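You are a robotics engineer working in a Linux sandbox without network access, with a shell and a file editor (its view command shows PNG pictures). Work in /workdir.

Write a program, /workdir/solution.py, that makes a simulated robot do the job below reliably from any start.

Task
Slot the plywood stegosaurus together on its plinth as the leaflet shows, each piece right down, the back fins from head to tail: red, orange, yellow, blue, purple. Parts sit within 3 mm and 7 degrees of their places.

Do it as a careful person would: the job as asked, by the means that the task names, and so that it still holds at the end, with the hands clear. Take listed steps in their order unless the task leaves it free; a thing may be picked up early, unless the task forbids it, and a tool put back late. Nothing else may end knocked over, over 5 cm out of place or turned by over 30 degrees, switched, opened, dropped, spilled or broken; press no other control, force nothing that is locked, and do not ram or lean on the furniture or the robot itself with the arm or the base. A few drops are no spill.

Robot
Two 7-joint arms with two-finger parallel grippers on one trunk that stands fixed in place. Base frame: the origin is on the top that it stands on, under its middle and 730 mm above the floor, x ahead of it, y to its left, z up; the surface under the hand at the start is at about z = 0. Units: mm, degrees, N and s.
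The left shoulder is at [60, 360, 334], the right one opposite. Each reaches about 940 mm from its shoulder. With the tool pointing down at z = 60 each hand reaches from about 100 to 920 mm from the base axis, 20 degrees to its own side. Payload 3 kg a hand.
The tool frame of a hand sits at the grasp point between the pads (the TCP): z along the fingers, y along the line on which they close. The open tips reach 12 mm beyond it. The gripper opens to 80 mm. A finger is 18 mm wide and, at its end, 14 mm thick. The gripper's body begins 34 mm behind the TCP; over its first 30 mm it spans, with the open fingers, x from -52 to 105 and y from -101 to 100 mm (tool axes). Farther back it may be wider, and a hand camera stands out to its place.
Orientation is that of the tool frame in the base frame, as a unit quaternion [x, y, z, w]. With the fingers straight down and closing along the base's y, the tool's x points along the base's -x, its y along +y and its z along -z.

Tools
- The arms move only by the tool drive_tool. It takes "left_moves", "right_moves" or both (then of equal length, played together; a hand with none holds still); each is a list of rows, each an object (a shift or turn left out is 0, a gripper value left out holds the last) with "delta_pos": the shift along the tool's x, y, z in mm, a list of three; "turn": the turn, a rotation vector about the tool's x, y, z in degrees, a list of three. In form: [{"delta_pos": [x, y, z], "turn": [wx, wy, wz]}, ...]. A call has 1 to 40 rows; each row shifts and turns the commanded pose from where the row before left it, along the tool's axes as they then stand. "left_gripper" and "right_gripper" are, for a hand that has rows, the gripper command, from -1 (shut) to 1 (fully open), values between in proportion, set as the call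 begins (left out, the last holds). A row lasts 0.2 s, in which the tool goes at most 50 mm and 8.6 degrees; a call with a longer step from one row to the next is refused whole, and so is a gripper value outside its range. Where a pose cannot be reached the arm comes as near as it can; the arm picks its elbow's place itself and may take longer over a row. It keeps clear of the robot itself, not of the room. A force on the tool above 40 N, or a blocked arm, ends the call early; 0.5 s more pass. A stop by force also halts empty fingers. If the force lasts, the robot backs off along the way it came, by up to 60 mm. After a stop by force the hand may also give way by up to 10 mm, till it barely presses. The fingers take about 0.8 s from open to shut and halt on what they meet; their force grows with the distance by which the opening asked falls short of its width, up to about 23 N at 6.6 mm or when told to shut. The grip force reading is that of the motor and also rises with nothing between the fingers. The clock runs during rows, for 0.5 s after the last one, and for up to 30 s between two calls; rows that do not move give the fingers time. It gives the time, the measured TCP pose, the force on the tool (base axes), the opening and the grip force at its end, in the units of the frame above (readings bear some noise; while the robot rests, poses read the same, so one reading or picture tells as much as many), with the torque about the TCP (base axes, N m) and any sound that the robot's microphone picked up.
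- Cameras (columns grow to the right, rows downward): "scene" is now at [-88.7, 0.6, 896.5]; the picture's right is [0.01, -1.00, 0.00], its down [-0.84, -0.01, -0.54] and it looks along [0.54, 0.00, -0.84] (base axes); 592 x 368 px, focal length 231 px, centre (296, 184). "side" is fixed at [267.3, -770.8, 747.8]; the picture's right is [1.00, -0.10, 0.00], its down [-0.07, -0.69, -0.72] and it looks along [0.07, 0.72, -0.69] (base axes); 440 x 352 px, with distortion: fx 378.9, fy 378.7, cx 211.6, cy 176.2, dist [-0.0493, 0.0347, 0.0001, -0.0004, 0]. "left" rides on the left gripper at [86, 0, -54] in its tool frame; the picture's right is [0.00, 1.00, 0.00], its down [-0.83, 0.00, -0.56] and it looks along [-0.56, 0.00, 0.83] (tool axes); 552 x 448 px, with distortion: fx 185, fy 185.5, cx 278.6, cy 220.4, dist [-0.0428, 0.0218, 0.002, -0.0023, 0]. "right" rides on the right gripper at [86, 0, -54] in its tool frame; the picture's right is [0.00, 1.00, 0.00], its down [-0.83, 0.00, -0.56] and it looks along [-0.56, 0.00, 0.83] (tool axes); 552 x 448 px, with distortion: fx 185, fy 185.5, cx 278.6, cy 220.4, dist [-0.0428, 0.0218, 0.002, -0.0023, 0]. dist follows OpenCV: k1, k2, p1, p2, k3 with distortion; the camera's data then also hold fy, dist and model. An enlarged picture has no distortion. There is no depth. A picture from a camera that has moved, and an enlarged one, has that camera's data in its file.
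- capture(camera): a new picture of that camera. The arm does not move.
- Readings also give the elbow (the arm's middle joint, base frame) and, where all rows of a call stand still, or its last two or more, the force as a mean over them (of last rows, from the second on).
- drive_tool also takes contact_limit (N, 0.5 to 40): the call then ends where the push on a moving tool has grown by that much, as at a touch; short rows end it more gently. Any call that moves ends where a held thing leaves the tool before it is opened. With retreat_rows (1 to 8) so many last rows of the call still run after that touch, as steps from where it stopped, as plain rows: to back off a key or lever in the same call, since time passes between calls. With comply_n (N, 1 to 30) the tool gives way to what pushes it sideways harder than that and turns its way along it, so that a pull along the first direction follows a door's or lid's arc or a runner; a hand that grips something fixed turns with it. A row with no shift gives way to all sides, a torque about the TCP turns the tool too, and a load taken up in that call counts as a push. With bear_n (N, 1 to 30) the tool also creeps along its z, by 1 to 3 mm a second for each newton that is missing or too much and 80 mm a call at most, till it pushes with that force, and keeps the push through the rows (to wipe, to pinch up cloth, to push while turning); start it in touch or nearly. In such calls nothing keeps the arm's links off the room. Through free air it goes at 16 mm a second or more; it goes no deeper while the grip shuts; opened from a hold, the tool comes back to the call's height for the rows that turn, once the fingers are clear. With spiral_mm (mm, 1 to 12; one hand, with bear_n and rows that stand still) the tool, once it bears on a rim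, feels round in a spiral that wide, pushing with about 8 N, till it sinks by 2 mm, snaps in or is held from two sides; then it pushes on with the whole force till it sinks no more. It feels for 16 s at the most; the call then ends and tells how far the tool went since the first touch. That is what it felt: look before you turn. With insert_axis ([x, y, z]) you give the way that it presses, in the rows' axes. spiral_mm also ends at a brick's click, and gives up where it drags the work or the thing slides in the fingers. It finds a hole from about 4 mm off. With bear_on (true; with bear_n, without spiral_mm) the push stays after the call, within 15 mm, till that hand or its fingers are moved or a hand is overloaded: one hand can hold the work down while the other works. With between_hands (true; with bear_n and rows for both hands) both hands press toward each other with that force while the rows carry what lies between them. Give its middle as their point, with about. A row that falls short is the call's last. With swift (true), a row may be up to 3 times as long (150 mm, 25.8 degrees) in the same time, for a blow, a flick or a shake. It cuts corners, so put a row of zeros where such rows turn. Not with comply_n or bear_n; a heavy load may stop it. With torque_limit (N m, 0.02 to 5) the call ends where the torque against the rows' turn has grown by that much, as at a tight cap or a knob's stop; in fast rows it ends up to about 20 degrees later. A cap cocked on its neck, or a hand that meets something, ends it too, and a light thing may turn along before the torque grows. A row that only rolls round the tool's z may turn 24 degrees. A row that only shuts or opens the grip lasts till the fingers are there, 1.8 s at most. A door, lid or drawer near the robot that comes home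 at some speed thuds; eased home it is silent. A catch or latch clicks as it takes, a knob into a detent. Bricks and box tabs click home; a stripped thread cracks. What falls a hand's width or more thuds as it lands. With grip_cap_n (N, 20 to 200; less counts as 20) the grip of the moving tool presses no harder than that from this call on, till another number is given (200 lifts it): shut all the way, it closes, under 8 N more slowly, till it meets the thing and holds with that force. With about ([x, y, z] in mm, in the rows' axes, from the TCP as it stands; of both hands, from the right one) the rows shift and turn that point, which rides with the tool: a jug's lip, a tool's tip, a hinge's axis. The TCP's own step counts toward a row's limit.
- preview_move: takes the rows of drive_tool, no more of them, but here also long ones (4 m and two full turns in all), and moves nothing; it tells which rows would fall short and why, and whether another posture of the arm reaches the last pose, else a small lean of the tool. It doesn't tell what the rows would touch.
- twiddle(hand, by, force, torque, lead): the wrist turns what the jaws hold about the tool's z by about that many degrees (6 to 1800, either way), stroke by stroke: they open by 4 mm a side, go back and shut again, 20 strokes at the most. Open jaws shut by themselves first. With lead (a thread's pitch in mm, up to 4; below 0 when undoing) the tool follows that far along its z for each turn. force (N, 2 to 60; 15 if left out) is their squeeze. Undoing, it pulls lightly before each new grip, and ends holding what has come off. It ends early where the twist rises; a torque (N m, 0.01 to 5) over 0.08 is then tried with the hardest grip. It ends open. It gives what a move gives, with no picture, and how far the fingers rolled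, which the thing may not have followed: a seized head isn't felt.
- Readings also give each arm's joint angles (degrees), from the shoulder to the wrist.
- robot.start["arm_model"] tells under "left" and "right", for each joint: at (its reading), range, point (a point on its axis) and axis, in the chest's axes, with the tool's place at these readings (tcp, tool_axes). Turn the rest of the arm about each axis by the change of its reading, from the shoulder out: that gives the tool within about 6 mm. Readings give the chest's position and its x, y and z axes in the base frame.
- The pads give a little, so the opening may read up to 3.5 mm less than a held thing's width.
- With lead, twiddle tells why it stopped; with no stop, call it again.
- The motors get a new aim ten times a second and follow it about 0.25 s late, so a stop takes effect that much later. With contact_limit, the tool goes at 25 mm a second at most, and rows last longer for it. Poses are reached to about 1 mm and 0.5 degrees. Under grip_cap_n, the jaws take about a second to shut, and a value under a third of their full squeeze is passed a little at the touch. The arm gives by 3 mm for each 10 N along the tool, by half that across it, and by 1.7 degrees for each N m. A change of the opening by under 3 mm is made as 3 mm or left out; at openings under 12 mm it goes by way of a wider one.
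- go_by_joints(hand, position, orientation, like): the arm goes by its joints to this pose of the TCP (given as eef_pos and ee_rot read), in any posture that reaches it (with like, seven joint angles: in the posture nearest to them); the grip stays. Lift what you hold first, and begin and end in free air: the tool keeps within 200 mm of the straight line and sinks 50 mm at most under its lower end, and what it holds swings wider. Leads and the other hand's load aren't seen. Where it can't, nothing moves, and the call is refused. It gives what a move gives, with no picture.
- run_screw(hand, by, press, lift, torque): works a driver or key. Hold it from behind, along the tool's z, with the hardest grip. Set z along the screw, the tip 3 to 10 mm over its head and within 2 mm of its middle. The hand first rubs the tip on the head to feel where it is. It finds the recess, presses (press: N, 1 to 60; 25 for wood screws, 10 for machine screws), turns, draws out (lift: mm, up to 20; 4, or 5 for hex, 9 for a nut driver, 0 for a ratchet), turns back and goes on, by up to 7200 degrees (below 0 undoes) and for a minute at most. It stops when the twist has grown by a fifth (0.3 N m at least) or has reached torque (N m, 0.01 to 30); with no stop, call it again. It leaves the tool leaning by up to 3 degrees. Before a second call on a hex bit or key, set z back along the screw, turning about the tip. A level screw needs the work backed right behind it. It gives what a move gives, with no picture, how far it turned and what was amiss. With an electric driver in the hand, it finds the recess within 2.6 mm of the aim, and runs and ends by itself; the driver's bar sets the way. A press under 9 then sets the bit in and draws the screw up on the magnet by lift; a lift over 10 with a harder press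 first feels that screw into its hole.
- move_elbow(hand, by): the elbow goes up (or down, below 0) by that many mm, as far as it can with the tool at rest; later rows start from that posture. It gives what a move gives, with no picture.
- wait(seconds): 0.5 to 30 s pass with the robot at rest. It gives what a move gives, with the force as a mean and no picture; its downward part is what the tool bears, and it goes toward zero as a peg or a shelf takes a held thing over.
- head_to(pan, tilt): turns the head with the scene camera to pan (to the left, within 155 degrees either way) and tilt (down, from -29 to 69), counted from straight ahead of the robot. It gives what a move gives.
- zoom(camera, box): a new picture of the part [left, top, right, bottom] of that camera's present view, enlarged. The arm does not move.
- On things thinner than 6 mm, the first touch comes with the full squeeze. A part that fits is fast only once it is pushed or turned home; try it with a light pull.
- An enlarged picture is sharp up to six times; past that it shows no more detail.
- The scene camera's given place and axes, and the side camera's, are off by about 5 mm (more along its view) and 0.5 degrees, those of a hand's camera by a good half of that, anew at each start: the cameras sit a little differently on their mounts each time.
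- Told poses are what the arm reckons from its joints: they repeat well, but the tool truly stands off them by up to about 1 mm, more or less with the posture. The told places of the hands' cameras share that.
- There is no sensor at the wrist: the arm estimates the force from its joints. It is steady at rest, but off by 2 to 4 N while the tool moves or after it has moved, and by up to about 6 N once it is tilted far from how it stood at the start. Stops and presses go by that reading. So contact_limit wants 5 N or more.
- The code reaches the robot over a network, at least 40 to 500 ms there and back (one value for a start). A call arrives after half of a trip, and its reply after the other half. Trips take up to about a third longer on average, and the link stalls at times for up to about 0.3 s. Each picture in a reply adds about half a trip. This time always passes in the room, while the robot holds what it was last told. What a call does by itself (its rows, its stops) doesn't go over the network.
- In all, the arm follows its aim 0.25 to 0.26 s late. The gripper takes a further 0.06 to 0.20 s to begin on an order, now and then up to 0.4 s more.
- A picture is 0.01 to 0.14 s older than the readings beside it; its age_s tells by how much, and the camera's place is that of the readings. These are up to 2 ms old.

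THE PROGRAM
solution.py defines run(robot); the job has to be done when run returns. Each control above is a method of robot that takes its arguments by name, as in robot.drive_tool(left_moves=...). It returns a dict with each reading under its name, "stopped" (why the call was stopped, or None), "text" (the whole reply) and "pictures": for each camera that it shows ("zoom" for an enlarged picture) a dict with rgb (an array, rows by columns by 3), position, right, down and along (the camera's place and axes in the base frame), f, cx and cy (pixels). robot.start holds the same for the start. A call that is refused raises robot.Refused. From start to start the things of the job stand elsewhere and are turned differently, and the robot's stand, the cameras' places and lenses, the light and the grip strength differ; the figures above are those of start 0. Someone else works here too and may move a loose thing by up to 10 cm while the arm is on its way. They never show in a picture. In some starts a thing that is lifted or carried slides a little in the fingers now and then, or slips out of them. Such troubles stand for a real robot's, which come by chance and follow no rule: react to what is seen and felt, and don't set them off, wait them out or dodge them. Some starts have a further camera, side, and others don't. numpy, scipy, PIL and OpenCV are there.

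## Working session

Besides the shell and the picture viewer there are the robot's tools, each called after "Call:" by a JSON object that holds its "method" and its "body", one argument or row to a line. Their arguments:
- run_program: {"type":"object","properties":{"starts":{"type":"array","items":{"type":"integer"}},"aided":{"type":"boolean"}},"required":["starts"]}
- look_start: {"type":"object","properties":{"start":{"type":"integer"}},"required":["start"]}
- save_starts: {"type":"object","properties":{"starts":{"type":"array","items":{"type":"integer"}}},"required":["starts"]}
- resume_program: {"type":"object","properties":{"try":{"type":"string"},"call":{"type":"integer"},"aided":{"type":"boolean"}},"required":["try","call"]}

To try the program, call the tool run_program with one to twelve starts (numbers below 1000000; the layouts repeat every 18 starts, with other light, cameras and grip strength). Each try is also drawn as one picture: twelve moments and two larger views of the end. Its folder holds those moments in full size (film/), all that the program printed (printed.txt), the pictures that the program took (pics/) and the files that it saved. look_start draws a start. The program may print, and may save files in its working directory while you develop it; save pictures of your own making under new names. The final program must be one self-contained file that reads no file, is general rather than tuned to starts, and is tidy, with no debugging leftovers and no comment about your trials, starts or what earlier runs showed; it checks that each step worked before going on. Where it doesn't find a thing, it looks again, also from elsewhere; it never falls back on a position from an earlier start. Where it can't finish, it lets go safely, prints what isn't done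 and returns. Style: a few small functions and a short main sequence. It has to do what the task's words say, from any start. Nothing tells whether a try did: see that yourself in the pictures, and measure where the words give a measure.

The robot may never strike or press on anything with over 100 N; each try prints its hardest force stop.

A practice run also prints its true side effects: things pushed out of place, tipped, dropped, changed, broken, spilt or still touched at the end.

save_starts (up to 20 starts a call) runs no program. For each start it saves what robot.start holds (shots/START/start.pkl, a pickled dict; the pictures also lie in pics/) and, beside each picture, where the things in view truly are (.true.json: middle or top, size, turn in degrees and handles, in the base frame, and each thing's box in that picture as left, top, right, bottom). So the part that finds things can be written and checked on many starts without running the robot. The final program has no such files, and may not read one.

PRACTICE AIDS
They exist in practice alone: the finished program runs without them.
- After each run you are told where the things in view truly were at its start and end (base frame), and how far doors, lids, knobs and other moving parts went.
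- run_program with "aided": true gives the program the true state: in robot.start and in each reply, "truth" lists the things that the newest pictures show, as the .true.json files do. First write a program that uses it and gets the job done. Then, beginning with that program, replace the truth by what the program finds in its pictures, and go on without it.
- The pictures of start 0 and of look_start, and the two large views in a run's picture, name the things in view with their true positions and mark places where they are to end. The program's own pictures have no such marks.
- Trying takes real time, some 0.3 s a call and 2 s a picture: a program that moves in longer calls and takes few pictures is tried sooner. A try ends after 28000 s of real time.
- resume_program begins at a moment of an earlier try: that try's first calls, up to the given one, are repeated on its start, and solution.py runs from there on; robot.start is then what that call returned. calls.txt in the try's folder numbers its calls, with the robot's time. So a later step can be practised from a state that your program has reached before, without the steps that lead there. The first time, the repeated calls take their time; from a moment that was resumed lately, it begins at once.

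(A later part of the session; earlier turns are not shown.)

```bash
cd /workdir && cat dev/p4_work.py dev/p0_debug.py dev/build.sh dev/sum.sh
```

```text
# ---------------------------------------------------------------- grasps

class Grasp(NamedTuple):
    """The tool in a piece's frame, the width between its pads, and how much the grasp is disliked."""
    tool: np.ndarray
    width: int
    dislike: float

    @property
    def opening(self):
        return min(80, self.width + 11)


PLY = 9


def by_faces(x, z, lean, dislike):
    """Grasps of both faces at x, z, from all round; best is the lean toward +x, with the camera on top."""
    return [Grasp(shift(x, 0, z) @ turn(y=180 + lean + more) @ turn(z=90 - 90 * side), PLY,
                  dislike + min(abs(more) / 10, 8) + 1.5 * (side * (x + lean + more) < 0))
            for more in range(-180, 180, 15) for side in (1, -1)]


def by_edges(x, z, angle, width, dislike):
    """Pinches across the outline at x, z, for a piece that lies on a face; the tips stop short of that face."""
    across = shift(x, 0, z) @ turn(y=-angle) @ turn(x=-90) @ turn(z=-90)
    return [Grasp(across @ turn(y=face) @ shift(z=0.7 - 13.1 * np.cos(np.radians(abs(tilt) - 43.5))) @ turn(y=tilt)
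                  @ turn(z=side), round(width), dislike + abs(tilt) / 12)
            for face in (0, 180) for tilt in (0, 20, -20, 35, -35) for side in (0, 180)]


@cache
def grasps(name):
    """All ways to hold a piece at which the hand keeps off it, the best first."""
    if name == 'body':
        faces = [(0, 63, 0, 0), (21, 64, 15, 4), (-21, 64, -15, 4), (63, 50, 30, 8), (-63, 50, -30, 8), (0, 24, 180, 6)]
        edges = [(84, 34, 90, 64, 4), (-84, 34, 90, 64, 4), (-142, 22, 100, 24, 8), (122, 32, 90, 29, 9)]
    elif 'legs' in name:
        faces = [(0, 72, 0, 0), (9, 73, 25, 0.5), (12, 72, 45, 1.5), (16, 72, 60, 3), (26, 56, 75, 5), (28, 22, 120, 7)]
        edges = [(28.5, 22, 0, 23, 2), (28.5, 10, 0, 23, 3)]
    else:
        k = FIN_SCALES[name]
        faces = [(20, min(44, 14 + 38 * k), 30, 0), (18, 40, 0, 1), (22, 45, 55, 2), (23 * k, 14 + 24 * k, 75, 4),
                 (0, 22, 0, 6), (12, 9, 135, 7)]
        edges = [(0, 5, 0, 39, 2), (24.5 * k, 14 + 28.5 * k, 138, 30 * k, 4)]
    every = [g for face in faces for g in by_faces(*face)] + [g for edge in edges for g in by_edges(*edge)]
    return sorted((g for g in every if clearance(hand_skin(g.opening), g.tool, [(SOLIDS[name], np.eye(4))], -np.inf) > 3),
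                  key=lambda grasp: grasp.dislike)


def both_ways(name, pose):
    return [pose] if name == 'body' else [pose, pose @ turn(z=180)]


def can_share(first, second):
    """Whether a second hand can come in along its fingers while the first holds the piece, both in its frame."""
    way = line(second.tool, second.tool @ shift(z=-70))
    return clearance(hand_skin(second.opening), way, hand_parts(first.tool, first.opening), -np.inf).min() > 4


def meetings(first, second, side):
    """Poses of a piece at which two hands with these grasps come at it from above and from their own sides."""
    a, b = -first.tool[:3, 2], -second.tool[:3, 2]
    level = np.eye(4)
    level[:3, :3] = Rotation.align_vectors([(0, side, 0), (0, 0, 1)], [a - b, a + b + 0.01], [np.inf, 1])[0].as_matrix()
    return [shift(x, 0, 300) @ turn(z=yaw) @ turn(y=roll) @ level @ shift(*-first.tool[:3, 3])
            for x, roll, yaw in product((330, 400), (0, 35, -35, 70, -70), (0, 25, -25))]


def box_round(pose, solid, margin):
    return put(pose, solid.corners).reshape(-1, 1, 3) + margin * np.array(list(product((-1, 1), repeat=3)))


def balls_of(solid, pose):
    points = put(pose, solid.patches[::max(1, len(solid.patches) // 24), 0] * (1, 0, 1))
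    return np.c_[points, np.full(len(points), 14)]


# ---------------------------------------------------------------- the work

AREA = np.array([(70, -720), (560, 640)])
SWEEP = [(300, -420), (320, -160), (320, 100), (300, 360), (180, -100), (180, 150), (440, -300), (440, 0), (250, -620)]
UPRIGHT = (10, 10, 0.7, 1.5, 1.5, 10)
IN_HAND = (10, 0.5, 10, 0.5, 10, 0.5)
SLIDES = np.array([shift(x, 0, z) @ turn(y=a) for x, z, a in product(range(-16, 17, 2), range(-16, 17, 2), range(-30, 31, 3))])
SWINGS = np.array([shift(z=5) @ turn(y=a) @ shift(z=-5) for a in range(-120, 121, 4)])
RELEASE, TOO_COSTLY = 16, 60


class Builder:
    def __init__(self, robot):
        self.robot = robot
        self.arms = {hand: Arm(robot, hand) for hand in ('left', 'right')}
        self.cameras = {hand: Camera(robot, hand, arm) for hand, arm in self.arms.items()}
        self.scene = Camera(robot, 'scene')
        self.planner = Planner(self.arms)
        self.plinth, self.seated, self.loose, self.racks = None, [], {}, {}
        self.arm, self.held, self.grasp = self.arms['left'], None, None
        self.last_place, self.spoilt = None, []

    # -- what is where

    def model(self, but=None):
        """The plinth and what is seated on it."""
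        places = {'plinth': (PLINTH, np.eye(4)), **{name: (SOLIDS[name], SEATS[name]) for name in self.seated}}
        return [(solid, self.plinth @ place) for name, (solid, place) in places.items()
                if name != but and self.plinth is not None]

    def strewn(self, but=None):
        """The loose pieces and their racks."""
        return [(SOLIDS[name], pose) for name, pose in self.loose.items() if name != but] + list(self.racks.values())

    def things(self, but=None):
        return self.model(but) + self.strewn(but)

    def load(self):
        return SOLIDS[self.held], self.arm.pose @ inv(self.grasp.tool)

    def above(self, tool, name=None, grasp=None):
        """The tool's pose raised till the hand, and a piece in that grasp, are well over all things."""
        points = np.r_[hand_skin(80), put(inv(grasp.tool), SOLIDS[name].skin(5))] if grasp else hand_skin(80)
        ceiling = max([115] + [put(pose, solid.corners)[..., 2].max() for solid, pose in self.things()])
        return raised(tool, max(0, ceiling + 30 - put(tool, points)[:, 2].min()))

    # -- getting about

    def cost(self, arm, poses, meeting=None):
        return self.planner.postures(arm, poses, meeting)[1].min(initial=np.inf)

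    def travel(self, arm, poses, meeting=None):
        """Takes the tool to the first pose, in a posture from which it can follow the others; tells whether it could."""
        carried = self.held and arm is self.arm
        things = self.things() + ([self.load()] if self.held and not carried else [])
        self.planner.things = np.concatenate([MAST[:1]] + [balls_of(*thing) for thing in things if thing[0].half < 10])
        load = balls_of(SOLIDS[self.held], inv(self.grasp.tool))[::2] if carried else ()
        postures, costs = self.planner.postures(arm, poses, meeting)
        for _ in range(3):
            if costs.min(initial=np.inf) > TOO_COSTLY:
                break
            goal = postures[np.argmin(costs + 0.6 * abs(postures - arm.posture).sum(1))]
            log('travel', arm.hand, poses[0][:3, 3], 'cost', costs.min(), np.degrees(goal).round())
            if arm.follow(self.planner.route(arm, goal, load, 115)) and arm.reaches(poses):
                arm.move(poses[0])
                return True
            others = abs(postures - goal).max(1) > 0.35
            postures, costs = postures[others], costs[others]
        return False

    def rise(self, arm):
        arm.slide(self.above(arm.aim, self.held, self.grasp if arm is self.arm else None), speed=20)

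    def park(self, arm):
        self.rise(arm)
        arm.grip(80)
        if not near(arm.pose, shift(330, arm.side * 620, 340) @ turn(y=180), 10, 10):
            self.travel(arm, [shift(330, arm.side * 620, 340) @ turn(y=180)])

    def use(self, arm):
        self.arm, before = arm, self.arm
        if before is not arm:
            self.park(before)

    def start(self):
        self.robot.head_to(pan=0, tilt=62)
        self.scene.look()
        for arm in self.arms.values():
            arm.slide(raised(arm.aim, max(0, 370 - arm.aim[2, 3])), gap=80)
        for hand, arm in self.arms.items():
            self.park(arm)
            ok = self.cameras[hand].calibrate()
            log('calibrated', hand, ok, six(inv(self.cameras[hand].told) @ self.cameras[hand].mount))

    # -- finding things

    def look(self, points=None, blockers=()):
        return self.cameras[self.arm.hand].look(points, blockers)

    def look_round(self, spot, count, reach):
        """Views of the top within reach of a spot, taken by a hand from up to four places."""
        places = [(60, 70), (-70, -60), (60, -70), (-70, 60)][:count]
        tours = [(arm, [self.above(shift(spot[0] + x + 1.6 * lean, spot[1] + y, 200) @ turn(y=180 + lean)) for x, y in places])
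                 for arm in self.arms.values() for lean in (20, 0, 40, -20)]
        box = np.array(list(product((-reach, reach), (-reach, reach), (0, 120)))) + (*spot[:2], 0)
        for arm, poses in sorted(tours, key=lambda tour: self.cost(*tour) + 2 * (tour[0] is not self.arm))[:4]:
            self.use(arm)
            if self.travel(arm, poses):
                return [self.look(box, self.model()) for pose in poses if arm.slide(pose)]
        return []

    def standing(self, view, solid, area):
        """The poses at which the view shows such a piece standing in a rack."""
        poses = placings(view, solid, shift(z=RACK_FLOOR), *area, range(0, 360 if solid is BODY else 180, 6))
        taken, found = [pose for other, pose in self.model() if other is solid], []
        for _ in range(2 if solid is LEG else 1):
            for other in taken + found:
                poses = poses[norm(poses[:, :2, 3] - other[:2, 3], axis=1) > 30]
            fits = search(view, solid, poses, UPRIGHT, RACK_TOP + 1)[:1]
            if solid is BODY:
                fits += [fit([view], solid, pose @ turn(z=180), UPRIGHT, 10, RACK_TOP + 1) for pose, _ in fits]
            pose, support = max(fits, key=lambda result: result[1], default=(None, 0))
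            if support > 0.72 and all(norm(pose[:2, 3] - other[:2, 3]) > 30 for other in taken + found):
                log('  seen', solid.colour, six(pose), support)
                found.append(pose)
        return found

    def take_stock(self, view, area):
        """Notes the plinth and the pieces that stand in their racks within the area."""
        if self.plinth is None:
            poses = placings(view, PLINTH, np.eye(4), *area, range(-180, 0, 6))
            for pose, support in search(view, PLINTH, poses, (10, 10, 1, 0.3, 0.3, 5), 2)[:1]:
                log('  plinth', six(pose), support)
                self.plinth = pose if support > 0.52 else None
        for solid in RACKS:
            names = [name for name in SOLIDS if SOLIDS[name] is solid and name not in self.seated]
            for pose in self.standing(view, solid, area)[:len(names)] if names else ():
                name = min(names, key=lambda n: norm(self.loose[n][:3, 3] - pose[:3, 3]) if n in self.loose else 28)
                names.remove(name)
                self.loose[name] = pose
                self.racks[name] = RACKS[solid], shift(*pose[:2, 3]) @ turn(z=yaw_of(pose))

    def scan(self, spot, count, reach):
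        views = self.look_round(spot, count, reach)
        for view in views[:2]:
            self.take_stock(view, (spot[:2] + np.array([[-reach], [reach]])).clip(*AREA))
        return views

    def survey(self):
        """Looks over the top from the head, then at each rack from close by, then wherever else something may be."""
        def missing():
            return self.plinth is None or len(self.loose) < len(SOLIDS)

        for middle in (0, 330, -330):
            if missing():
                self.take_stock(self.scene.look([(x, middle + y, 40) for x in AREA[:, 0] for y in (-310, 310)]), AREA)
        for group in (FIN_SCALES, ['body'], ['front legs', 'hind legs']):
            if places := [self.loose[name][:2, 3] for name in group if name in self.loose]:
                self.scan(np.mean(places, 0), 1, 190)
        for spot in SWEEP:
            if missing():
                self.scan(np.array(spot), 1, 240)
        if self.plinth is None:
            raise Trouble('the plinth is not to be seen')
        for view in self.look_round(self.plinth[:2, 3], 1, 140):
            self.plinth, support = fit([view], PLINTH, self.plinth, (20, 20, 2, 0.3, 0.3, 3), 20, 2)
            log('  plinth', six(self.plinth), support)

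    def find(self, name):
        """Looks for a piece that was moved or dropped, first round the place where it last was."""
        solid = SOLIDS[name]
        for spot in ([] if self.last_place is None else [self.last_place[:2]]) + list(np.array(SWEEP)):
            views = self.scan(spot, 2, 240)
            for view in views:
                view.account_for(self.strewn())
                keep(view, [])
            hints = sorted((hint for view in views for hint in stains(view, solid, spot)), key=lambda hint: -hint[0])
            log('  hints', hints)
            for _, place in hints[:3]:
                if name not in self.loose and name not in self.seated:
                    self.study(name, place)
            if name in self.loose or name in self.seated:
                return
        raise Trouble('it is nowhere to be seen')

    def study(self, name, place):
        """Measures a piece that lies or leans near a place."""
        solid = SOLIDS[name]
        views = self.look_round(place, 4, solid.radius + 40)
        for view in views:
            view.account_for(self.strewn())
        pose, support = tumble(views, solid, place) if len(views) > 1 else (None, 0)
        if pose is not None: log('  TUMBLE', six(pose), put(pose, solid.middle), support, [round(float(Edges(v, solid, pose, .5).support(pose)), 2) if len(Edges(v, solid, pose, .5).weights) else 0 for v in views]); [keep(v, [(solid, pose)], True) for v in views]
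        if support > 0.65 and self.sits(name, pose, self.seat_in(views, name, 3)):
            self.seated.append(name)
        elif support > 0.65:
            self.loose[name] = pose

    def seat_in(self, views, name, reach):
        """Where the piece has to go, as the views show the part that takes it."""
        solid, place = (BODY, SEATS['body']) if name in FIN_SCALES else (PLINTH, np.eye(4))
        pose, support = fit([view.without(solid) for view in views], solid, self.plinth @ place,
                            (reach, reach, 2, 0.5, 0.5, 2), reach, 2)
        log('  seat', six(pose @ inv(place)), support)
        if support < .6: keep(views[0].without(solid), [(solid, pose, 2)])
        return (pose @ inv(place) if support > 0.5 else self.plinth) @ SEATS[name]

    @staticmethod
    def sits(name, pose, seat):
        middle = shift(*SOLIDS[name].middle)
        log('  sits', name, min((np.concatenate(offset(way @ middle, pose @ middle)) for way in both_ways(name, seat)), key=norm))
        return any(near(way @ middle, pose @ middle, 3, 5) for way in both_ways(name, seat))

    # -- choosing how

    def fits_seat(self, name, grasp, margin):
        """The piece's seats, either way round, at which a hand with this grasp keeps off the other things."""
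< truncated lines 297-333 >
... if way := self.way_in(name, pose, grasp):
                for arm in self.arms.values():
                    cost = self.cost(arm, [*line(*way[:2], 3), way[2]]) + grasp.dislike + (arm is not self.arm)
                    if cost < TOO_COSTLY:
                        options.append((cost + self.onward(name, arm, grasp), arm, pose, grasp, way))
        options.sort(key=lambda option: option[0])
        log('options', name, len(options), [(round(float(o[0]), 1), o[1].hand[0], o[3].width) for o in options[:6]])
        return [option[1:] for option in options[:6]]

    # -- picking

    def measure(self, name, pose, reach):
        """The loose piece's pose as the hand now sees it; it is forgotten if it is no longer there."""
        view = self.look(box_round(pose, SOLIDS[name], 10), self.things(but=name))
        seen, support = fit([view], SOLIDS[name], pose, (reach, reach, 1, 1, 1, 1.5), reach + 1)
        log('  measure', six(seen), support, np.concatenate(offset(pose, seen)))
        if support < 0.6 or not near(pose, seen, 8, 6):
            keep(view, [(SOLIDS[name], seen)])
            del self.loose[name]
            raise Trouble('it is not where it was seen')
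        self.loose[name] = seen
        return seen

    def pick(self, name):
        self.last_place = self.loose[name][:3, 3]
        for arm, pose, grasp, (top, before, goal) in self.options(name):
            self.use(arm)
            if self.travel(arm, [top, before, goal]):
                break
        else:
            del self.loose[name]
            raise Trouble('no hand gets at it')
        log('  chose', arm.hand, six(pose), six(grasp.tool), grasp.width, (before - goal)[:3, 3])
        lead, steps = inv(goal) @ before, line(top, before)
        free = np.cumprod(clearance(hand_skin(80), steps, self.things()) > 10).sum()
        pose = self.measure(name, pose, 4)
        arm.move(shift(*(steps[max(free - 1, 0)] - goal)[:3, 3]) @ pose @ grasp.tool)
        pose = self.measure(name, pose, 2)
        self.spoilt.append(pose @ grasp.tool)
        try:
            self.close_in(arm, pose @ grasp.tool, lead, grasp)
            self.held, self.grasp = name, grasp._replace(tool=inv(pose) @ arm.pose)
            del self.loose[name]
            arm.move(raised(arm.aim, 16), speed=4)
        finally:
            arm.slide(raised(pose @ grasp.tool @ lead, 16 * bool(self.held)), speed=12)
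        self.spoilt.pop()
        self.rise(arm)
        self.check_hold()

    def close_in(self, arm, goal, lead, grasp):
        """Brings the open fingers round the piece and shuts them."""
        arm.grip(grasp.opening)
        arm.move(goal @ lead, speed=8, contact_limit=10)
        arm.steer(goal @ lead, 0.6, 0.5)
        arm.move(goal, speed=5, contact_limit=10)
        if grasp.width != PLY:
            arm.slide(goal @ shift(z=7), speed=1, contact_limit=6)
        arm.grip(0)
        log('  gripped', arm.gap, grasp.width, arm.force, np.concatenate(offset(goal, arm.pose)))
        if not grips(arm, grasp):
            arm.grip(grasp.opening)
            raise Trouble('the fingers missed it')

    def check_grip(self):
        if not grips(self.arm, self.grasp):
            raise Trouble('it slipped out of the fingers')
        self.last_place = self.arm.pose[:3, 3].copy()

    def check_hold(self):
        """Measures how the piece sits in the fingers."""
        (solid, pose), hold = self.load(), inv(self.grasp.tool)
        view = self.look(box_round(pose, solid, 10) if self.grasp.width == PLY or solid is not BODY else None)
        self.check_grip()
        tool = self.arm.pose

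        def best(fits):
            return max(fits, key=lambda result: agreement(view, solid, result[0]))

        if self.grasp.width == PLY:
            pose, _ = best([fit([view], solid, tool @ hold, IN_HAND, 2),
                            *search(view, solid, tool @ SLIDES @ hold, IN_HAND, rate=band)])
            pose, support = best(fit([view], solid, pose @ shift(x, 0, z), IN_HAND, 2)
                                 for x, z in ((0, 0), (1.5, 0), (-1.5, 0), (0, 1.5), (0, -1.5)))
        else:
            pose, support = best([fit([view], solid, tool @ hold, (3,) * 6, 3), *search(view, solid, tool @ SWINGS @ hold, (3,) * 6)])
        slid = not near(hold, inv(tool) @ pose, 2.5, 2.5)
        log('  SLID' if slid else '  hold', np.concatenate(offset(hold, inv(tool) @ pose)), support, agreement(view, solid, pose), self.arm.gap)
        if slid or support < .8: keep(view, [(solid, pose)], True)
        if support > 0.4:
            self.grasp = self.grasp._replace(tool=inv(pose) @ tool)

    # -- passing a piece to the other hand

    def passes(self, name, taker):
        """The grasps in which the other hand can take the piece over, and where, the best first."""
        giver, first, seconds = self.arm, self.grasp, []
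        for grasp, way in product(grasps(name), both_ways(name, np.eye(4))):
            second = grasp._replace(tool=way @ grasp.tool)
            if len(seconds) < 12 and can_share(first, second):
                seconds.append((second.dislike + self.onward(name, taker, second), second))
        options = []
        for onward, second in sorted(seconds, key=lambda option: option[0])[:4]:
            for pose in meetings(first, second, giver.side):
                pose = self.above(pose @ first.tool, name, first) @ inv(first.tool)
                postures, costs = self.planner.postures(giver, [pose @ first.tool @ shift(z=z) for z in (0, -80)])
                if costs.min(initial=np.inf) < 15:
                    cost = self.cost(taker, [pose @ second.tool @ shift(z=z) for z in (-120, 0)], postures[costs.argmin()])
                    options.append((onward + costs.min() + cost + sag(name, pose, first), pose, second))
            if any(option[0] < onward + 3 for option in options):
                break
        options.sort(key=lambda option: option[0])
        log('PASSES', name, [round(float(o[0]), 1) for o in sorted(seconds, key=lambda o: o[0])[:5]], [round(float(o[0]), 1) for o in options[:6]])
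        return [option[1:] for option in options[:4] if option[0] < 2 * TOO_COSTLY]

    def hand_over(self, name):
        giver, taker, solid = self.arm, self.planner.other(self.arm), SOLIDS[name]
        for pose, grasp in self.passes(name, taker):
            self.park(taker)
            if self.travel(giver, [pose @ self.grasp.tool @ shift(z=z) for z in (0, -80)]):
                self.check_hold()
                pose = self.load()[1]
                if self.travel(taker, [pose @ grasp.tool @ shift(z=z) for z in (-120, -60)], giver.posture):
                    break
        else:
            raise Trouble('the hands cannot meet')
        log('  meet', six(pose), six(grasp.tool), grasp.width)
        try:
            for back, reach in ((120, 6), (60, 2)):
                taker.move(pose @ grasp.tool @ shift(z=-back), gap=80 if back > 100 else grasp.opening + 10)
                view = self.cameras[taker.hand].look(box_round(pose, solid, 12), hand_parts(giver.pose, giver.gap + 1))
                seen, support = fit([view], solid, pose, (reach / 2,) * 3 + (reach,) * 3, reach)
                log('  taker sees', np.concatenate(offset(pose, seen)), support); keep(view, [(solid, seen)], True)
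                pose = seen if support > 0.4 else pose
            self.close_in(taker, pose @ grasp.tool, shift(z=-50), grasp)
        except Trouble:
            taker.slide(pose @ grasp.tool @ shift(z=-120))
            self.park(taker)
            raise
        giver.grip(self.grasp.opening)
        self.arm, self.grasp = taker, grasp._replace(tool=inv(pose) @ taker.pose)
        giver.slide(giver.aim @ shift(z=-80), speed=10)
        taker.slide(taker.aim @ shift(z=-60), speed=10)
        self.park(giver)
        self.check_hold()

    # -- placing

    def carry(self, name):
        """Brings the piece over its seat, by way of the other hand if the grasp does not suit; gives that seat."""
        for _ in range(4):
            self.rise(self.arm)
            for cost, seat, way in self.seatings(name, self.arm, self.grasp, -0.5):
                if self.travel(self.arm, way):
                    return seat
            self.hand_over(name)
        raise Trouble('no hand can bring it to its seat')

    def sight(self, name, flip, reach):
        """The tool's pose that seats the piece, from fresh looks at the piece and at its seat."""
        self.check_hold()
        base = BODY if name in FIN_SCALES else PLINTH
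        place = self.plinth @ (SEATS['body'] if base is BODY else np.eye(4))
        view = self.look(box_round(place, base, reach), self.things() + [self.load()])
        return self.seat_in([view], name, reach) @ flip @ self.grasp.tool

    def sink(self, name, goal, depth):
        """Lowers the piece into its slot, working it to and fro if it sticks; tells whether it got right down."""
        arm = self.arm
        arm.steer(raised(goal, depth + 2), 0.35, 0.3)
        arm.slide(raised(arm.aim, -depth - 6), speed=1, contact_limit=5)
        log('  down', arm.pose[2, 3] - goal[2, 3], arm.force)
        self.check_grip()
        if arm.pose[2, 3] - goal[2, 3] >= 3.5:
            pressed = raised(arm.aim, -2)
            for aside in (0, 1.6, -1.6, 0):
                arm.slide(shift(*(aside * self.plinth[:3, 1 if name in FIN_SCALES else 0])) @ pressed, speed=0.4)
            arm.slide(raised(arm.aim, goal[2, 3] - 4 - arm.aim[2, 3]), speed=1, contact_limit=6)
            log('  DOWN2', arm.pose[2, 3] - goal[2, 3], arm.force)
            self.check_grip()
        return arm.pose[2, 3] - goal[2, 3] < 3.5

    def place(self, name):
        flip = inv(self.plinth @ SEATS[name]) @ self.carry(name)
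        arm, depth = self.arm, 30 if name in FIN_SCALES else 40 if name == 'body' else 15
        goal = self.sight(name, flip, 5)
        for aside in (0, 0, 0.4, -0.4, 0.8, -0.8, 1.2, -1.2):
            arm.move(raised(goal, depth + 8), speed=12)
            goal = self.sight(name, flip, 2)
            if not self.fits_seat(name, self.grasp, -1):
                raise Trouble('it has slid too far in the fingers')
            if self.sink(name, goal @ shift(y=aside), depth):
                break
            arm.move(raised(arm.aim, goal[2, 3] + depth + 4 - arm.aim[2, 3]), speed=4)
        else:
            raise Trouble('it does not go into its slot')
        seat = goal @ inv(self.grasp.tool)
        arm.grip(RELEASE)
        self.held = self.grasp = None
        self.seated.append(name)
        arm.slide(raised(arm.aim, 30), speed=6)
        self.rise(arm)
        arm.grip(80)
        views = [self.look(box_round(seat, SOLIDS[name], 10), self.model(but=name))
                 for aside in (0, 60) if arm.slide(raised(arm.aim @ shift(y=aside), 0))]
        pose, support = fit(views, SOLIDS[name], seat, (3,) * 6, 3)
        log('  seated', support)
        if support < 0.6 or not self.sits(name, pose, seat):
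            [keep(view, [(SOLIDS[name], pose)]) for view in views]
            self.seated.remove(name)
            raise Trouble('it does not sit right')

    def fit_in(self, name):
        """Gets one piece seated, starting over from wherever it is when a step fails."""
        self.spoilt, self.last_place = [], None
        for _ in range(10):
            try:
                if not self.held and name not in self.loose:
                    self.find(name)
                if name in self.loose:
                    self.pick(name)
                if self.held:
                    self.place(name)
                return
            except Trouble as trouble:
                failure = trouble
                log('TROUBLE', name, trouble, self.arm.pose[:3, 3], self.arm.gap)
                self.draw_back()
                if 'nowhere' in str(trouble): break
        raise failure

    def draw_back(self):
        self.arm.note(self.robot.wait(seconds=0.5))
        if self.held and not grips(self.arm, self.grasp):
            print('LOST', self.held, self.arm.pose[:3, 3].round())
            self.last_place = self.arm.pose[:3, 3].copy()
            self.arm.grip(self.grasp.opening)
            self.held = self.grasp = None
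        self.rise(self.arm)
        if not self.held:
            self.arm.grip(80)


def grips(arm, grasp):
    return abs(arm.gap - grasp.width) < (3.5 if grasp.width == PLY else 8)


def sag(name, pose, grasp):
    """How much the piece's weight tends to turn it between the pads."""
    solid, tool = SOLIDS[name], pose @ grasp.tool
    return abs(np.cross(put(pose, solid.middle) - tool[:3, 3], tool[:3, 1])[2]) * solid.radius ** 2 / 1e5


def run(robot):
    builder = Builder(robot)
    builder.start()
    builder.survey()
    try:
        for name in SOLIDS:
            builder.fit_in(name)
        print('DONE')
    except Trouble as trouble:
        print(name, trouble)
    builder.park(builder.arm)

# DEBUG
import time,pickle
_RAW=False
_ALL={**SOLIDS,'plinth':PLINTH,'finger':FINGER,'palm':PALM,'tip':TIP,**{f'hand{i}':h for i,h in enumerate(HAND)},**{f'rack{i}':h for i,h in enumerate(RACKS.values())}}
def _name(s): return next(k for k,v in _ALL.items() if v is s)
_init=View.__init__
def _i(self,picture,white,*a):
    self.picture={k:v for k,v in picture.items()}; self.white=white; _init(self,picture,white,*a)
View.__init__=_i
np.set_printoptions(suppress=True, linewidth=200, precision=2)
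_LOG = open('log.txt', 'w'); _N = [0]
def log(*a):
    print(*[round(float(x), 2) if isinstance(x, (float, np.floating)) else x for x in a], file=_LOG, flush=True)
def six(p): return np.r_[p[:3,3],Rotation.from_matrix(p[:3,:3]).as_euler('xyz',degrees=True)]
def keep(view,items,raw=False):
    sc=1
    im=np.clip(170*np.clip(view.image,0,9)**.8,0,255).astype(np.uint8)[:448,:,::-1].copy()
    for it in items:
        solid,pose=it[:2]; e=Edges(view,solid,pose,.5,*it[2:])
        if not len(e.weights): continue
        for q,w,m,k in zip(view.project(put(pose,e.points)),e.weights/(e.lengths+1e-9),e.misses(pose),e.scale):
            cv2.circle(im,(int(q[0]+.5),int(q[1]+.5)),1,(255,255,255) if w>.1 and abs(m)<.8+.25*k else (255,0,255),-1)
    _N[0]+=1
    if _RAW or raw: pickle.dump(dict(picture=view.picture,white=view.white,pose=view.pose,blockers=[(_name(s),p) for s,p in view.blockers],items=[(_name(i[0]),*i[1:]) for i in items]),open(f'k{_N[0]:03d}.pkl','wb'))
    cv2.imwrite(f'k{_N[0]:03d}.jpg',im[::-1,::-1]); print(f'      (k{_N[0]})',file=_LOG,flush=True)
cd /workdir; cat dev/p1_geometry.py dev/p2_vision.py dev/p3_arm.py dev/p4_work.py dev/p0_debug.py > solution.py; python -c "import ast;ast.parse(open('solution.py').read())"
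for d in /workdir/runs/$1_*; do echo "== $(basename $d) $(tail -1 $d/calls.txt | cut -d' ' -f1-3) seated $(grep -c '  seated' $d/log.txt)"; grep -E "${2:-STOP|PREVIEW|REFUSED|TROUBLE|SLID|MOVED|DOWN2|route}" $d/log.txt | cut -c1-${3:-230}; done
```

```bash
cd /workdir && sed -n 290,340p dev/p4_work.py
```

```text
        log('  sits', name, min((np.concatenate(offset(way @ middle, pose @ middle)) for way in both_ways(name, seat)), key=norm))
        return any(near(way @ middle, pose @ middle, 3, 5) for way in both_ways(name, seat))

    # -- choosing how

    def fits_seat(self, name, grasp, margin):
        """The piece's seats, either way round, at which a hand with this grasp keeps off the other things."""
        return [seat for seat in both_ways(name, self.plinth @ SEATS[name]) if grasp.width == PLY and clearance(
            hand_skin(RELEASE), line(seat @ grasp.tool, raised(seat @ grasp.tool, 90)), self.things(but=name)).min() > margin]

    def seatings(self, name, arm, grasp, margin=1.5):
        """Those that the arm reaches, as (cost, seat, the tool's way down), the best first."""
        ways = [(seat, line(self.above(seat @ grasp.tool, name, grasp), seat @ grasp.tool, 4))
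                for seat in self.fits_seat(name, grasp, margin)]
        return sorted(((self.cost(arm, way), seat, way) for seat, way in ways), key=lambda seating: seating[0])

    def onward(self, name, arm, grasp):
        """The cost of getting a piece from this grasp to its seat, if need be by way of the other hand."""
        cost = min((seating[0] for seating in self.seatings(name, arm, grasp)), default=np.inf)
        finals = (final._replace(tool=way @ final.tool) for final in grasps(name)[:12] if self.fits_seat(name, final, 1.5)
                  for way in both_ways(name, np.eye(4)))
        return cost if cost < 25 else 25 if any(can_share(grasp, final) for final in finals) else 50

    def way_in(self, name, pose, grasp):
        """The tool's poses high over a piece, before it and at it, if the hand can come down or in along its fingers."""
        goal, hand, others = pose @ grasp.tool, hand_skin(grasp.opening), self.things(but=name)
        load = put(inv(grasp.tool), SOLIDS[name].skin(5))
        if clearance(hand, goal, others) < 1.5 or any(near(goal, other, 8, 12) for other in self.spoilt):
            return None
        for before in (raised(goal, 45), goal @ shift(z=-60))[grasp.width != PLY:]:
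            top = self.above(before, name, grasp)
            out = line(raised(goal, 16), raised(before, 16)) + line(raised(before, 16), top)
            if (clearance(hand, line(before, goal) + line(top, before), self.things()).min() > 1.5
                    and clearance(hand, out, others).min() > 1 and clearance(load, out, others).min() > -2):
                return top, before, goal

    def options(self, name):
        """The arms, grasps and ways in that take a loose piece, the best first."""
        options = []
        for grasp, pose in product(grasps(name), both_ways(name, self.loose[name])):
            costs = sorted(option[0] for option in options)
            if len(costs) > 2 and costs[1] < grasp.dislike + (25 if len(costs) > 30 else 2):
                break
            if way := self.way_in(name, pose, grasp):
                for arm in self.arms.values():
                    cost = self.cost(arm, [*line(*way[:2], 3), way[2]]) + grasp.dislike + (arm is not self.arm)
                    if cost < TOO_COSTLY:
                        options.append((cost + self.onward(name, arm, grasp), arm, pose, grasp, way))
        options.sort(key=lambda option: option[0])
        log('options', name, len(options), [(round(float(o[0]), 1), o[1].hand[0], o[3].width) for o in options[:6]])
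        return [option[1:] for option in options[:6]]
```

Call:
{"method": "run_program", "body": {
  "starts": [3,8,10,12]
}}

```text
start 3: the program ran to its end; ended at 768 s after 589 calls; force stops 0; side effects: none; picture: runs/022_start3/film.png
truly, at the start (base frame, mm): leg piece middle [131.0, 203.0, 62.0], turned 12.0 degrees; leg piece middle [144.0, 148.0, 62.0], turned 12.0 degrees; stegosaurus body middle [385.0, -74.0, 57.0], turned -89.0 degrees; red back fin middle [293.0, -371.0, 38.0], turned 6.0 degrees; orange back fin middle [306.0, -503.0, 42.0], turned 6.0 degrees; yellow back fin middle [297.0, -415.0, 46.0], turned 6.0 degrees; blue back fin middle [288.0, -328.0, 44.0], turned 6.0 degrees; purple back fin middle [302.0, -459.0, 40.0], turned 6.0 degrees; fin rack middle [297.0, -415.0, 12.0], turned -84.0 degrees; body rack middle [385.0, -71.0, 12.0], turned 1.0 degrees; stegosaurus leaflet middle [552.0, 217.0, 133.0], turned -92.0 degrees
truly, at the end (base frame, mm): leg piece middle [240.0, -50.0, 66.0], turned 0.0 degrees; leg piece middle [241.0, -150.0, 66.0], turned 0.0 degrees; stegosaurus body middle [240.0, -102.0, 120.0], turned -90.0 degrees; red back fin middle [240.0, -16.0, 136.0], turned 180.0 degrees; orange back fin middle [240.0, -58.0, 159.0], turned 0.0 degrees; yellow back fin middle [240.0, -100.0, 169.0], turned 0.0 degrees; blue back fin middle [240.0, -142.0, 161.0], turned 0.0 degrees; purple back fin middle [241.0, -184.0, 138.0], turned 0.0 degrees; fin rack middle [297.0, -415.0, 12.0], turned -84.0 degrees; letter p type block middle [290.0, -880.0, 12.0], turned -90.0 degrees; letter o type block middle [190.0, -880.0, 12.0], turned -90.0 degrees
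solution.py:1224: UserWarning: Gimbal lock detected. Setting third angle to zero since it is not possible to uniquely determine all angles.
  self.hand_over(name)
DONE

start 8: the program ran to its end; ended at 919 s after 564 calls; force stops 0; side effects: none; picture: runs/022_start8/film.png
truly, at the start (base frame, mm): leg piece middle [257.0, 372.0, 62.0], turned 21.0 degrees; leg piece middle [277.0, 320.0, 62.0], turned 21.0 degrees; stegosaurus body middle [446.0, -44.0, 57.0], turned -102.0 degrees; red back fin middle [252.0, -175.0, 38.0], turned 26.0 degrees; orange back fin middle [311.0, -294.0, 42.0], turned 26.0 degrees; yellow back fin middle [272.0, -215.0, 46.0], turned 26.0 degrees; blue back fin middle [233.0, -136.0, 44.0], turned 26.0 degrees; purple back fin middle [291.0, -254.0, 40.0], turned 26.0 degrees; stegosaurus leaflet middle [558.0, 365.0, 133.0], turned -92.0 degrees; body rack middle [447.0, -42.0, 12.0], turned -12.0 degrees
truly, at the end (base frame, mm): leg piece middle [290.0, 0.0, 66.0], turned 0.0 degrees; leg piece middle [290.0, 100.0, 66.0], turned 0.0 degrees; stegosaurus body middle [290.0, 48.0, 120.0], turned -91.0 degrees; red back fin middle [291.0, 134.0, 136.0], turned 179.0 degrees; orange back fin middle [290.0, 93.0, 159.0], turned -1.0 degrees; yellow back fin middle [290.0, 50.0, 169.0], turned 179.0 degrees; blue back fin middle [289.0, 8.0, 161.0], turned 180.0 degrees; purple back fin middle [289.0, -33.0, 138.0], turned 180.0 degrees; letter p type block middle [340.0, -730.0, 12.0], turned -90.0 degrees; letter o type block middle [240.0, -730.0, 12.0], turned -90.0 degrees; letter d type block middle [340.0, -805.0, 12.0], turned -90.0 degrees; star type block middle [240.0, -805.0,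 12.0], turned -90.0 degrees; star type block middle [140.0, -730.0, 12.0], turned -90.0 degrees; letter n type block middle [340.0, -880.0, 12.0], turned -90.0 degrees; letter t type block middle [140.0, -805.0, 12.0], turned -90.0 degrees; stegosaurus leaflet middle [558.0, 365.0, 133.0], turned -92.0 degrees
LOST purple [ 311. -244.  191.]
solution.py:1289: UserWarning: Gimbal lock detected. Setting third angle to zero since it is not possible to uniquely determine all angles.
  self.pick(name)
DONE

start 10: the program ran to its end; ended at 574 s after 469 calls; force stops 1, the hardest at 103 N; side effects: none; picture: runs/022_start10/film.png
truly, at the start (base frame, mm): leg piece middle [181.0, 146.0, 62.0], turned -30.0 degrees; leg piece middle [154.0, 98.0, 62.0], turned -30.0 degrees; stegosaurus body middle [431.0, -216.0, 57.0], turned -89.0 degrees; red back fin middle [264.0, -373.0, 38.0], turned -2.0 degrees; orange back fin middle [260.0, -505.0, 42.0], turned -2.0 degrees; yellow back fin middle [263.0, -417.0, 46.0], turned -2.0 degrees; blue back fin middle [265.0, -329.0, 44.0], turned -2.0 degrees; purple back fin middle [261.0, -461.0, 40.0], turned -2.0 degrees; fin rack middle [263.0, -417.0, 12.0], turned -92.0 degrees; stegosaurus leaflet middle [580.0, 179.0, 133.0], turned -95.0 degrees; body rack middle [431.0, -213.0, 12.0], turned 1.0 degrees; slate plinth middle [290.0, -150.0, 15.0], turned -90.0 degrees
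truly, at the end (base frame, mm): leg piece middle [290.0, -200.0, 66.0], turned 0.0 degrees; leg piece middle [290.0, -100.0, 66.0], turned 0.0 degrees; stegosaurus body middle [290.0, -152.0, 120.0], turned -90.0 degrees; red back fin middle [290.0, -65.0, 136.0], turned 0.0 degrees; orange back fin middle [290.0, -108.0, 159.0], turned 0.0 degrees; yellow back fin middle [290.0, -149.0, 169.0], turned 0.0 degrees; blue back fin middle [290.0, -192.0, 161.0], turned 0.0 degrees; purple back fin middle [290.0, -233.0, 138.0], turned 0.0 degrees; fin rack middle [263.0, -417.0, 12.0], turned -92.0 degrees
DONE

start 12: the program ran to its end; ended at 991 s after 765 calls; force stops 0; side effects: none; picture: runs/022_start12/film.png
truly, at the start (base frame, mm): leg piece middle [211.0, 261.0, 62.0], turned -33.0 degrees; leg piece middle [181.0, 214.0, 62.0], turned -33.0 degrees; stegosaurus body middle [432.0, -30.0, 57.0], turned -99.0 degrees; red back fin middle [233.0, -292.0, 38.0], turned -8.0 degrees; orange back fin middle [214.0, -422.0, 42.0], turned -8.0 degrees; yellow back fin middle [226.0, -335.0, 46.0], turned -8.0 degrees; blue back fin middle [239.0, -248.0, 44.0], turned -8.0 degrees; purple back fin middle [220.0, -379.0, 40.0], turned -8.0 degrees; stegosaurus leaflet middle [595.0, 187.0, 133.0], turned -90.0 degrees; body rack middle [433.0, -27.0, 12.0], turned -9.0 degrees; slate plinth middle [290.0, -50.0, 15.0], turned -90.0 degrees; fin rack middle [226.0, -335.0, 12.0], turned -98.0 degrees
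truly, at the end (base frame, mm): leg piece middle [290.0, 0.0, 66.0], turned 0.0 degrees; leg piece middle [290.0, -100.0, 66.0], turned 0.0 degrees; stegosaurus body middle [290.0, -53.0, 120.0], turned -91.0 degrees; red back fin middle [291.0, 33.0, 136.0], turned -1.0 degrees; orange back fin middle [290.0, -8.0, 159.0], turned -1.0 degrees; yellow back fin middle [290.0, -50.0, 169.0], turned -1.0 degrees; blue back fin middle [290.0, -93.0, 161.0], turned 179.0 degrees; purple back fin middle [289.0, -134.0, 138.0], turned 180.0 degrees; letter p type block middle [340.0, -830.0, 12.0], turned -90.0 degrees; letter o type block middle [240.0, -830.0, 12.0], turned -90.0 degrees; star type block middle [140.0, -830.0, 12.0], turned -90.0 degrees; letter d type block middle [340.0, -905.0, 12.0], turned -90.0 degrees; star type block middle [240.0, -905.0, 12.0], turned -90.0 degrees; fin rack middle [226.0, -335.0, 12.0], turned -98.0 degrees
LOST orange [ 236. -425.  240.]
LOST orange [ 252. -519.  210.]
LOST orange [ 398. -392.  300.]
solution.py:1289: UserWarning: Gimbal lock detected. Setting third angle to zero since it is not possible to uniquely determine all angles.
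  self.pick(name)
DONE
```

```bash
cd /workdir && sh dev/sum.sh 022 'STOP|PREVIEW|REFUSED|TROUBLE|SLID|MOVED|DOWN2|route|TUMBLE|PASSES|hints' 260
```

```text
== 022_start10 469 574.1 s seated 8
  DOWN2 0.56 [ 1.  -0.8 -1.1]
    PREVIEW 9 left hand would fall short: row 2, 3, 4, 5, 6, 7, 8, 9 (row 2: the arm would meet the other arm; short by 22.0 mm and 0.0 degrees; another posture of the arm reaches the last pose)
    STOP left stopped (left hand): the force on the tool passed its limit at 103 N (the readings are from after the stop); the commanded pose is now the measured one [696.4  17.4 516.2] 80.0 [ 0.8 -0.1 -1.6] 253.2 None
TROUBLE red the left arm was stopped on its way (stopped (left hand): the force on the tool passed its limit at 103 N (the readings are from after the stop); the commanded pose is now the measured one) [696.4  17.4 516.2] 80.0
  SLID [ 3.12 -0.04  0.14 -0.03 -3.08 -0.01] 1.0 108.32 9.0
  DOWN2 13.19 [ 0.1  0.3 -0.7]
  SLID [-5.7  -0.04  2.42 -0.04  6.6   0.04] 0.96 113.81 9.0
== 022_start12 765 991.0 s seated 8
PASSES red [1.5, 3.0, 3.5, 6.5, 28.7] [1.6, 1.6, 1.6, 1.6, 1.6, 1.6]
  SLID [ 0.22  0.03  1.19 -0.17 -3.93  0.22] 0.98 73.77 9.1
    STOP right stopped in row 4 (right hand): the held thing left the tool; the commanded pose is now the measured one [ 236.1 -424.6  118.1] 0.0 [5.  2.9 0.5] 418.8 None
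TROUBLE orange it slipped out of the fingers [ 236.1 -424.6  239.6] 0.0
  hints [(np.float32(0.87796116), array([ 254.1, -493.6,   20. ])), (np.float32(0.83927387), array([ 248.1, -502.6,   20. ]))]
  TUMBLE [ 248.75 -478.71    5.53   90.34    0.04    4.18] [ 250.94 -508.72    5.35] 0.87 [0.73, 0.87, 0.78, 0.82]
    STOP right stopped in row 6 (right hand): the held thing left the tool; the commanded pose is now the measured one [ 251.6 -518.9   81.6] 0.0 [1.8 1.9 1.9] 475.2 None
TROUBLE orange it slipped out of the fingers [ 251.5 -518.8  209.7] 0.0
  hints [(np.float32(0.80844307), array([ 251.5, -488.8,   20. ])), (np.float32(0.7637602), array([ 257.5, -482.8,   20. ]))]
  TUMBLE [ 272.68 -467.3     5.4    90.1     0.73  -46.45] [ 250.87 -488.03    5.35] 0.94 [0.79, 0.94, 0.9, 0.8]
  SLID [-6.65 -3.81  0.77 -2.29  7.76  3.07] 0.99 175.31 25.5
PASSES orange [23.9, 29.9, 29.9, 29.9, 53.7] [24.0, 24.0, 24.0, 24.1, 24.1, 24.1]
    STOP right stopped (right hand): the held thing left the tool; the commanded pose is now the measured one [ 397.6 -391.8  300.4] 0.0 [1.9 1.5 2.2] 544.5 None
TROUBLE orange the right arm was stopped on its way (stopped (right hand): the held thing left the tool; the commanded pose is now the measured one) [ 397.6 -391.8  300.4] 0.0
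  hints [(np.float32(0.6686448), array([ 430.7, -214.7,   20. ])), (np.float32(0.6162869), array([ 439.7, -205.7,   20. ]))]
  TUMBLE [ 414.4  -202.01    5.49  -90.29    0.16  -82.65] [ 444.24 -198.16    5.34] 0.94 [0.82, 0.81, 0.75, 0.94]
PASSES orange [15.0, 15.0, 16.5, 16.5, 27.0] [15.1, 15.1, 15.2, 15.2, 15.2, 15.2]
PASSES purple [13.3, 26.5, 27.0, 27.0, 27.0] [13.4, 13.4, 13.4, 13.5, 13.5, 13.5]
== 022_start3 589 767.7 s seated 8
  SLID [ 48.52  -0.05 -13.92   0.25 -38.35  -0.79] 0.26 53.57 8.3
  SLID [ 20.29   1.3  -27.66   0.79 -21.97   0.12] 0.51 50.99 8.3
  SLID [15.66  0.24 -7.57  0.48  3.11 -0.17] 0.56 62.73 8.3
TROUBLE front legs the left hand did not get there (None) [252.6 -50.4 136.8] 8.3
PASSES front legs [27.0, 27.0, 27.0, 27.0, 27.0] [27.5, 28.3, 28.3, 28.3, 28.4, 28.6]
  SLID [-12.55  -0.09   2.18  -0.41  10.01  -1.41] 1.0 81.26 8.3
PASSES front legs [50.5, 51.5, 52.0, 52.0, 52.0] [50.8, 51.1, 51.1, 51.1, 51.2, 51.3]
  SLID [-0.09 -0.35 -2.6   1.97  0.21 -0.08] 0.98 263.03 22.2
  DOWN2 0.43 [-0.1  1.   1.2]
  DOWN2 0.3 [ 0.4 -2.1  2.3]
== 022_start8 564 918.4 s seated 8
  SLID [  4.69   0.12 -16.51  -0.01   0.12   0.18] 0.89 99.76 8.9
  DOWN2 0.55 [ 0.2 -0.1  0.9]
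    STOP left stopped in row 4 (left hand): the held thing left the tool; the commanded pose is now the measured one [ 311.4 -244.   191.3] 0.0 [-1.1  0.3 -2.4] 687.5 None
TROUBLE purple it slipped out of the fingers [ 311.  -244.3  190.9] 0.0
  hints [(np.float32(0.83493125), array([ 407. , -313.3,   20. ])), (np.float32(0.8101317), array([ 413. , -307.3,   20. ]))]
  TUMBLE [ 420.16 -335.71    4.85   90.02   -0.47 -164.47] [ 412.75 -309.05    4.84] 0.96 [0.76, 0.95, 0.89, 0.96]
PASSES purple [2.0, 2.0, 26.5, 26.5, 50.0] [2.2, 2.2, 2.2, 2.2, 2.2, 2.2]
```

```bash
cd /workdir && grep -n -B22 -A8 'passed its limit' runs/022_start10/log.txt | cut -c1-220 | head -60; grep -n -B6 -A2 ' 253' runs/022_start10/calls.txt | cut -c1-300 | head -40
```

```text
58-  down 0.52 [ 0.7 -0.4 -0.5]
59-  seated 1.0
60-  sits hind legs [ 0.15  0.2   0.85 -0.04 -0.03 -0.15]
61-options body 3 [(2.5, 'l', 9), (2.5, 'l', 9), (4.2, 'l', 9)]
62-travel left [ 431.32 -213.36  208.23] cost 2.52 [ 23.  38.  42.  93. -29.  60. -16.]
63-  chose left [ 431.61 -213.35   12.34    0.27    0.    -89.44] [  0.   0.  63. 180.   0. 180.] 9 [ 0.  0. 45.]
64-  measure [ 431.08 -213.29   13.13    0.01   -0.05  -89.44] 1.0 [-0.06 -0.53  0.8  -0.25 -0.05 -0.  ]
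65-  measure [ 431.23 -213.18   12.78   -0.04   -0.01  -89.42] 1.0 [-0.11  0.15 -0.35 -0.05  0.04  0.01]
66-  gripped 9.0 9 [ 1.1  0.2 -0.9] [-0.24  0.73 -0.12  0.2   0.26  0.25]
67-  hold [ 0.16  0.6   0.19 -0.17 -0.15 -0.19] 1.0 131.43 9.0
68-travel left [ 290.58 -150.6   208.3 ] cost 0.0 [ 20.  17.  47. 123. -17.  47. -12.]
69-  hold [ 0.02 -0.06  0.05 -0.02 -0.03 -0.02] 0.98 118.18 9.0
70-  seat [ 290.31 -150.18    0.22    0.07    0.01  -89.95] 0.77
71-  hold [ 0.    0.02  0.03 -0.02 -0.01  0.02] 1.0 119.71 9.0
72-  seat [ 290.48 -150.07    0.73    0.01    0.01  -89.94] 0.78
73-  down 0.22 [-0.2  1.4 -1.3]
74-  seated 0.98
75-  sits body [ 0.13  0.39  0.07  0.   -0.17  0.04]
76-options red 10 [(50.6, 'l', 9), (52.4, 'r', 9), (52.6, 'r', 9), (53.6, 'r', 9), (53.7, 'r', 9), (53.8, 'l', 9)]
77-travel left [ 246.63 -372.29  235.12] cost 49.56 [ 37.  76.  85.  64. -76.  91. -81.]
78-    PREVIEW 9 left hand would fall short: row 2, 3, 4, 5, 6, 7, 8, 9 (row 2: the arm would meet the other arm; short by 22.0 mm and 0.0 degrees; another posture of the arm reaches the last pose)
79-travel left [ 246.63 -372.29  235.12] cost 53.74 [-143.  -82.  -86.   64.  -85.   96.  -80.]
80:    STOP left stopped (left hand): the force on the tool passed its limit at 103 N (the readings are from after the stop); the commanded pose is now the measured one [696.4  17.4 516.2] 80.0 [ 0.8 -0.1 -1.6] 253.2 Non
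81:TROUBLE red the left arm was stopped on its way (stopped (left hand): the force on the tool passed its limit at 103 N (the readings are from after the stop); the commanded pose is now the measured one) [696.4  17.4 51
82-options red 3 [(2.5, 'r', 9), (3.1, 'r', 9), (50.6, 'l', 9)]
83-travel left [330. 620. 340.] cost 0.0 [ -2. -39. -37. 147. -25.  68. -23.]
84-travel right [ 326.78 -373.55  235.96] cost 0.0 [-21. -12.  19. 146.   1.  89.  -3.]
85-  chose right [ 264.86 -373.31   11.99   -0.84   -0.36   -1.35] [ 20.    0.   40.6 180.  -45.  180. ] 9 [42.16 -0.37 42.69]
86-  measure [ 264.72 -371.86   11.2    -0.12   -0.28   -1.46] 0.98 [-0.17  1.46 -0.77  0.72  0.08 -0.11]
87-  measure [ 263.65 -372.14   11.29    0.28   -0.26   -1.41] 1.0 [-1.06 -0.31  0.09  0.39  0.01  0.06]
88-  gripped 8.8 9 [ 0.8  1.6 -0.3] [-0.15  0.22  0.39 -0.1  -0.07 -0.09]
89-  hold [-0.25 -0.02  0.52 -0.2   0.01  0.38] 0.97 89.32 8.8
208-208 233.2 s wait
209-209 233.3 s zoom
210-210 247.9 s go_by_joints
211-211 249.4 s go_by_joints
212-212 250.8 s go_by_joints
213-213 250.9 s preview_move
214:214 253.2 s go_by_joints
215-215 254.2 s wait
216-216 255.1 s drive_tool
```

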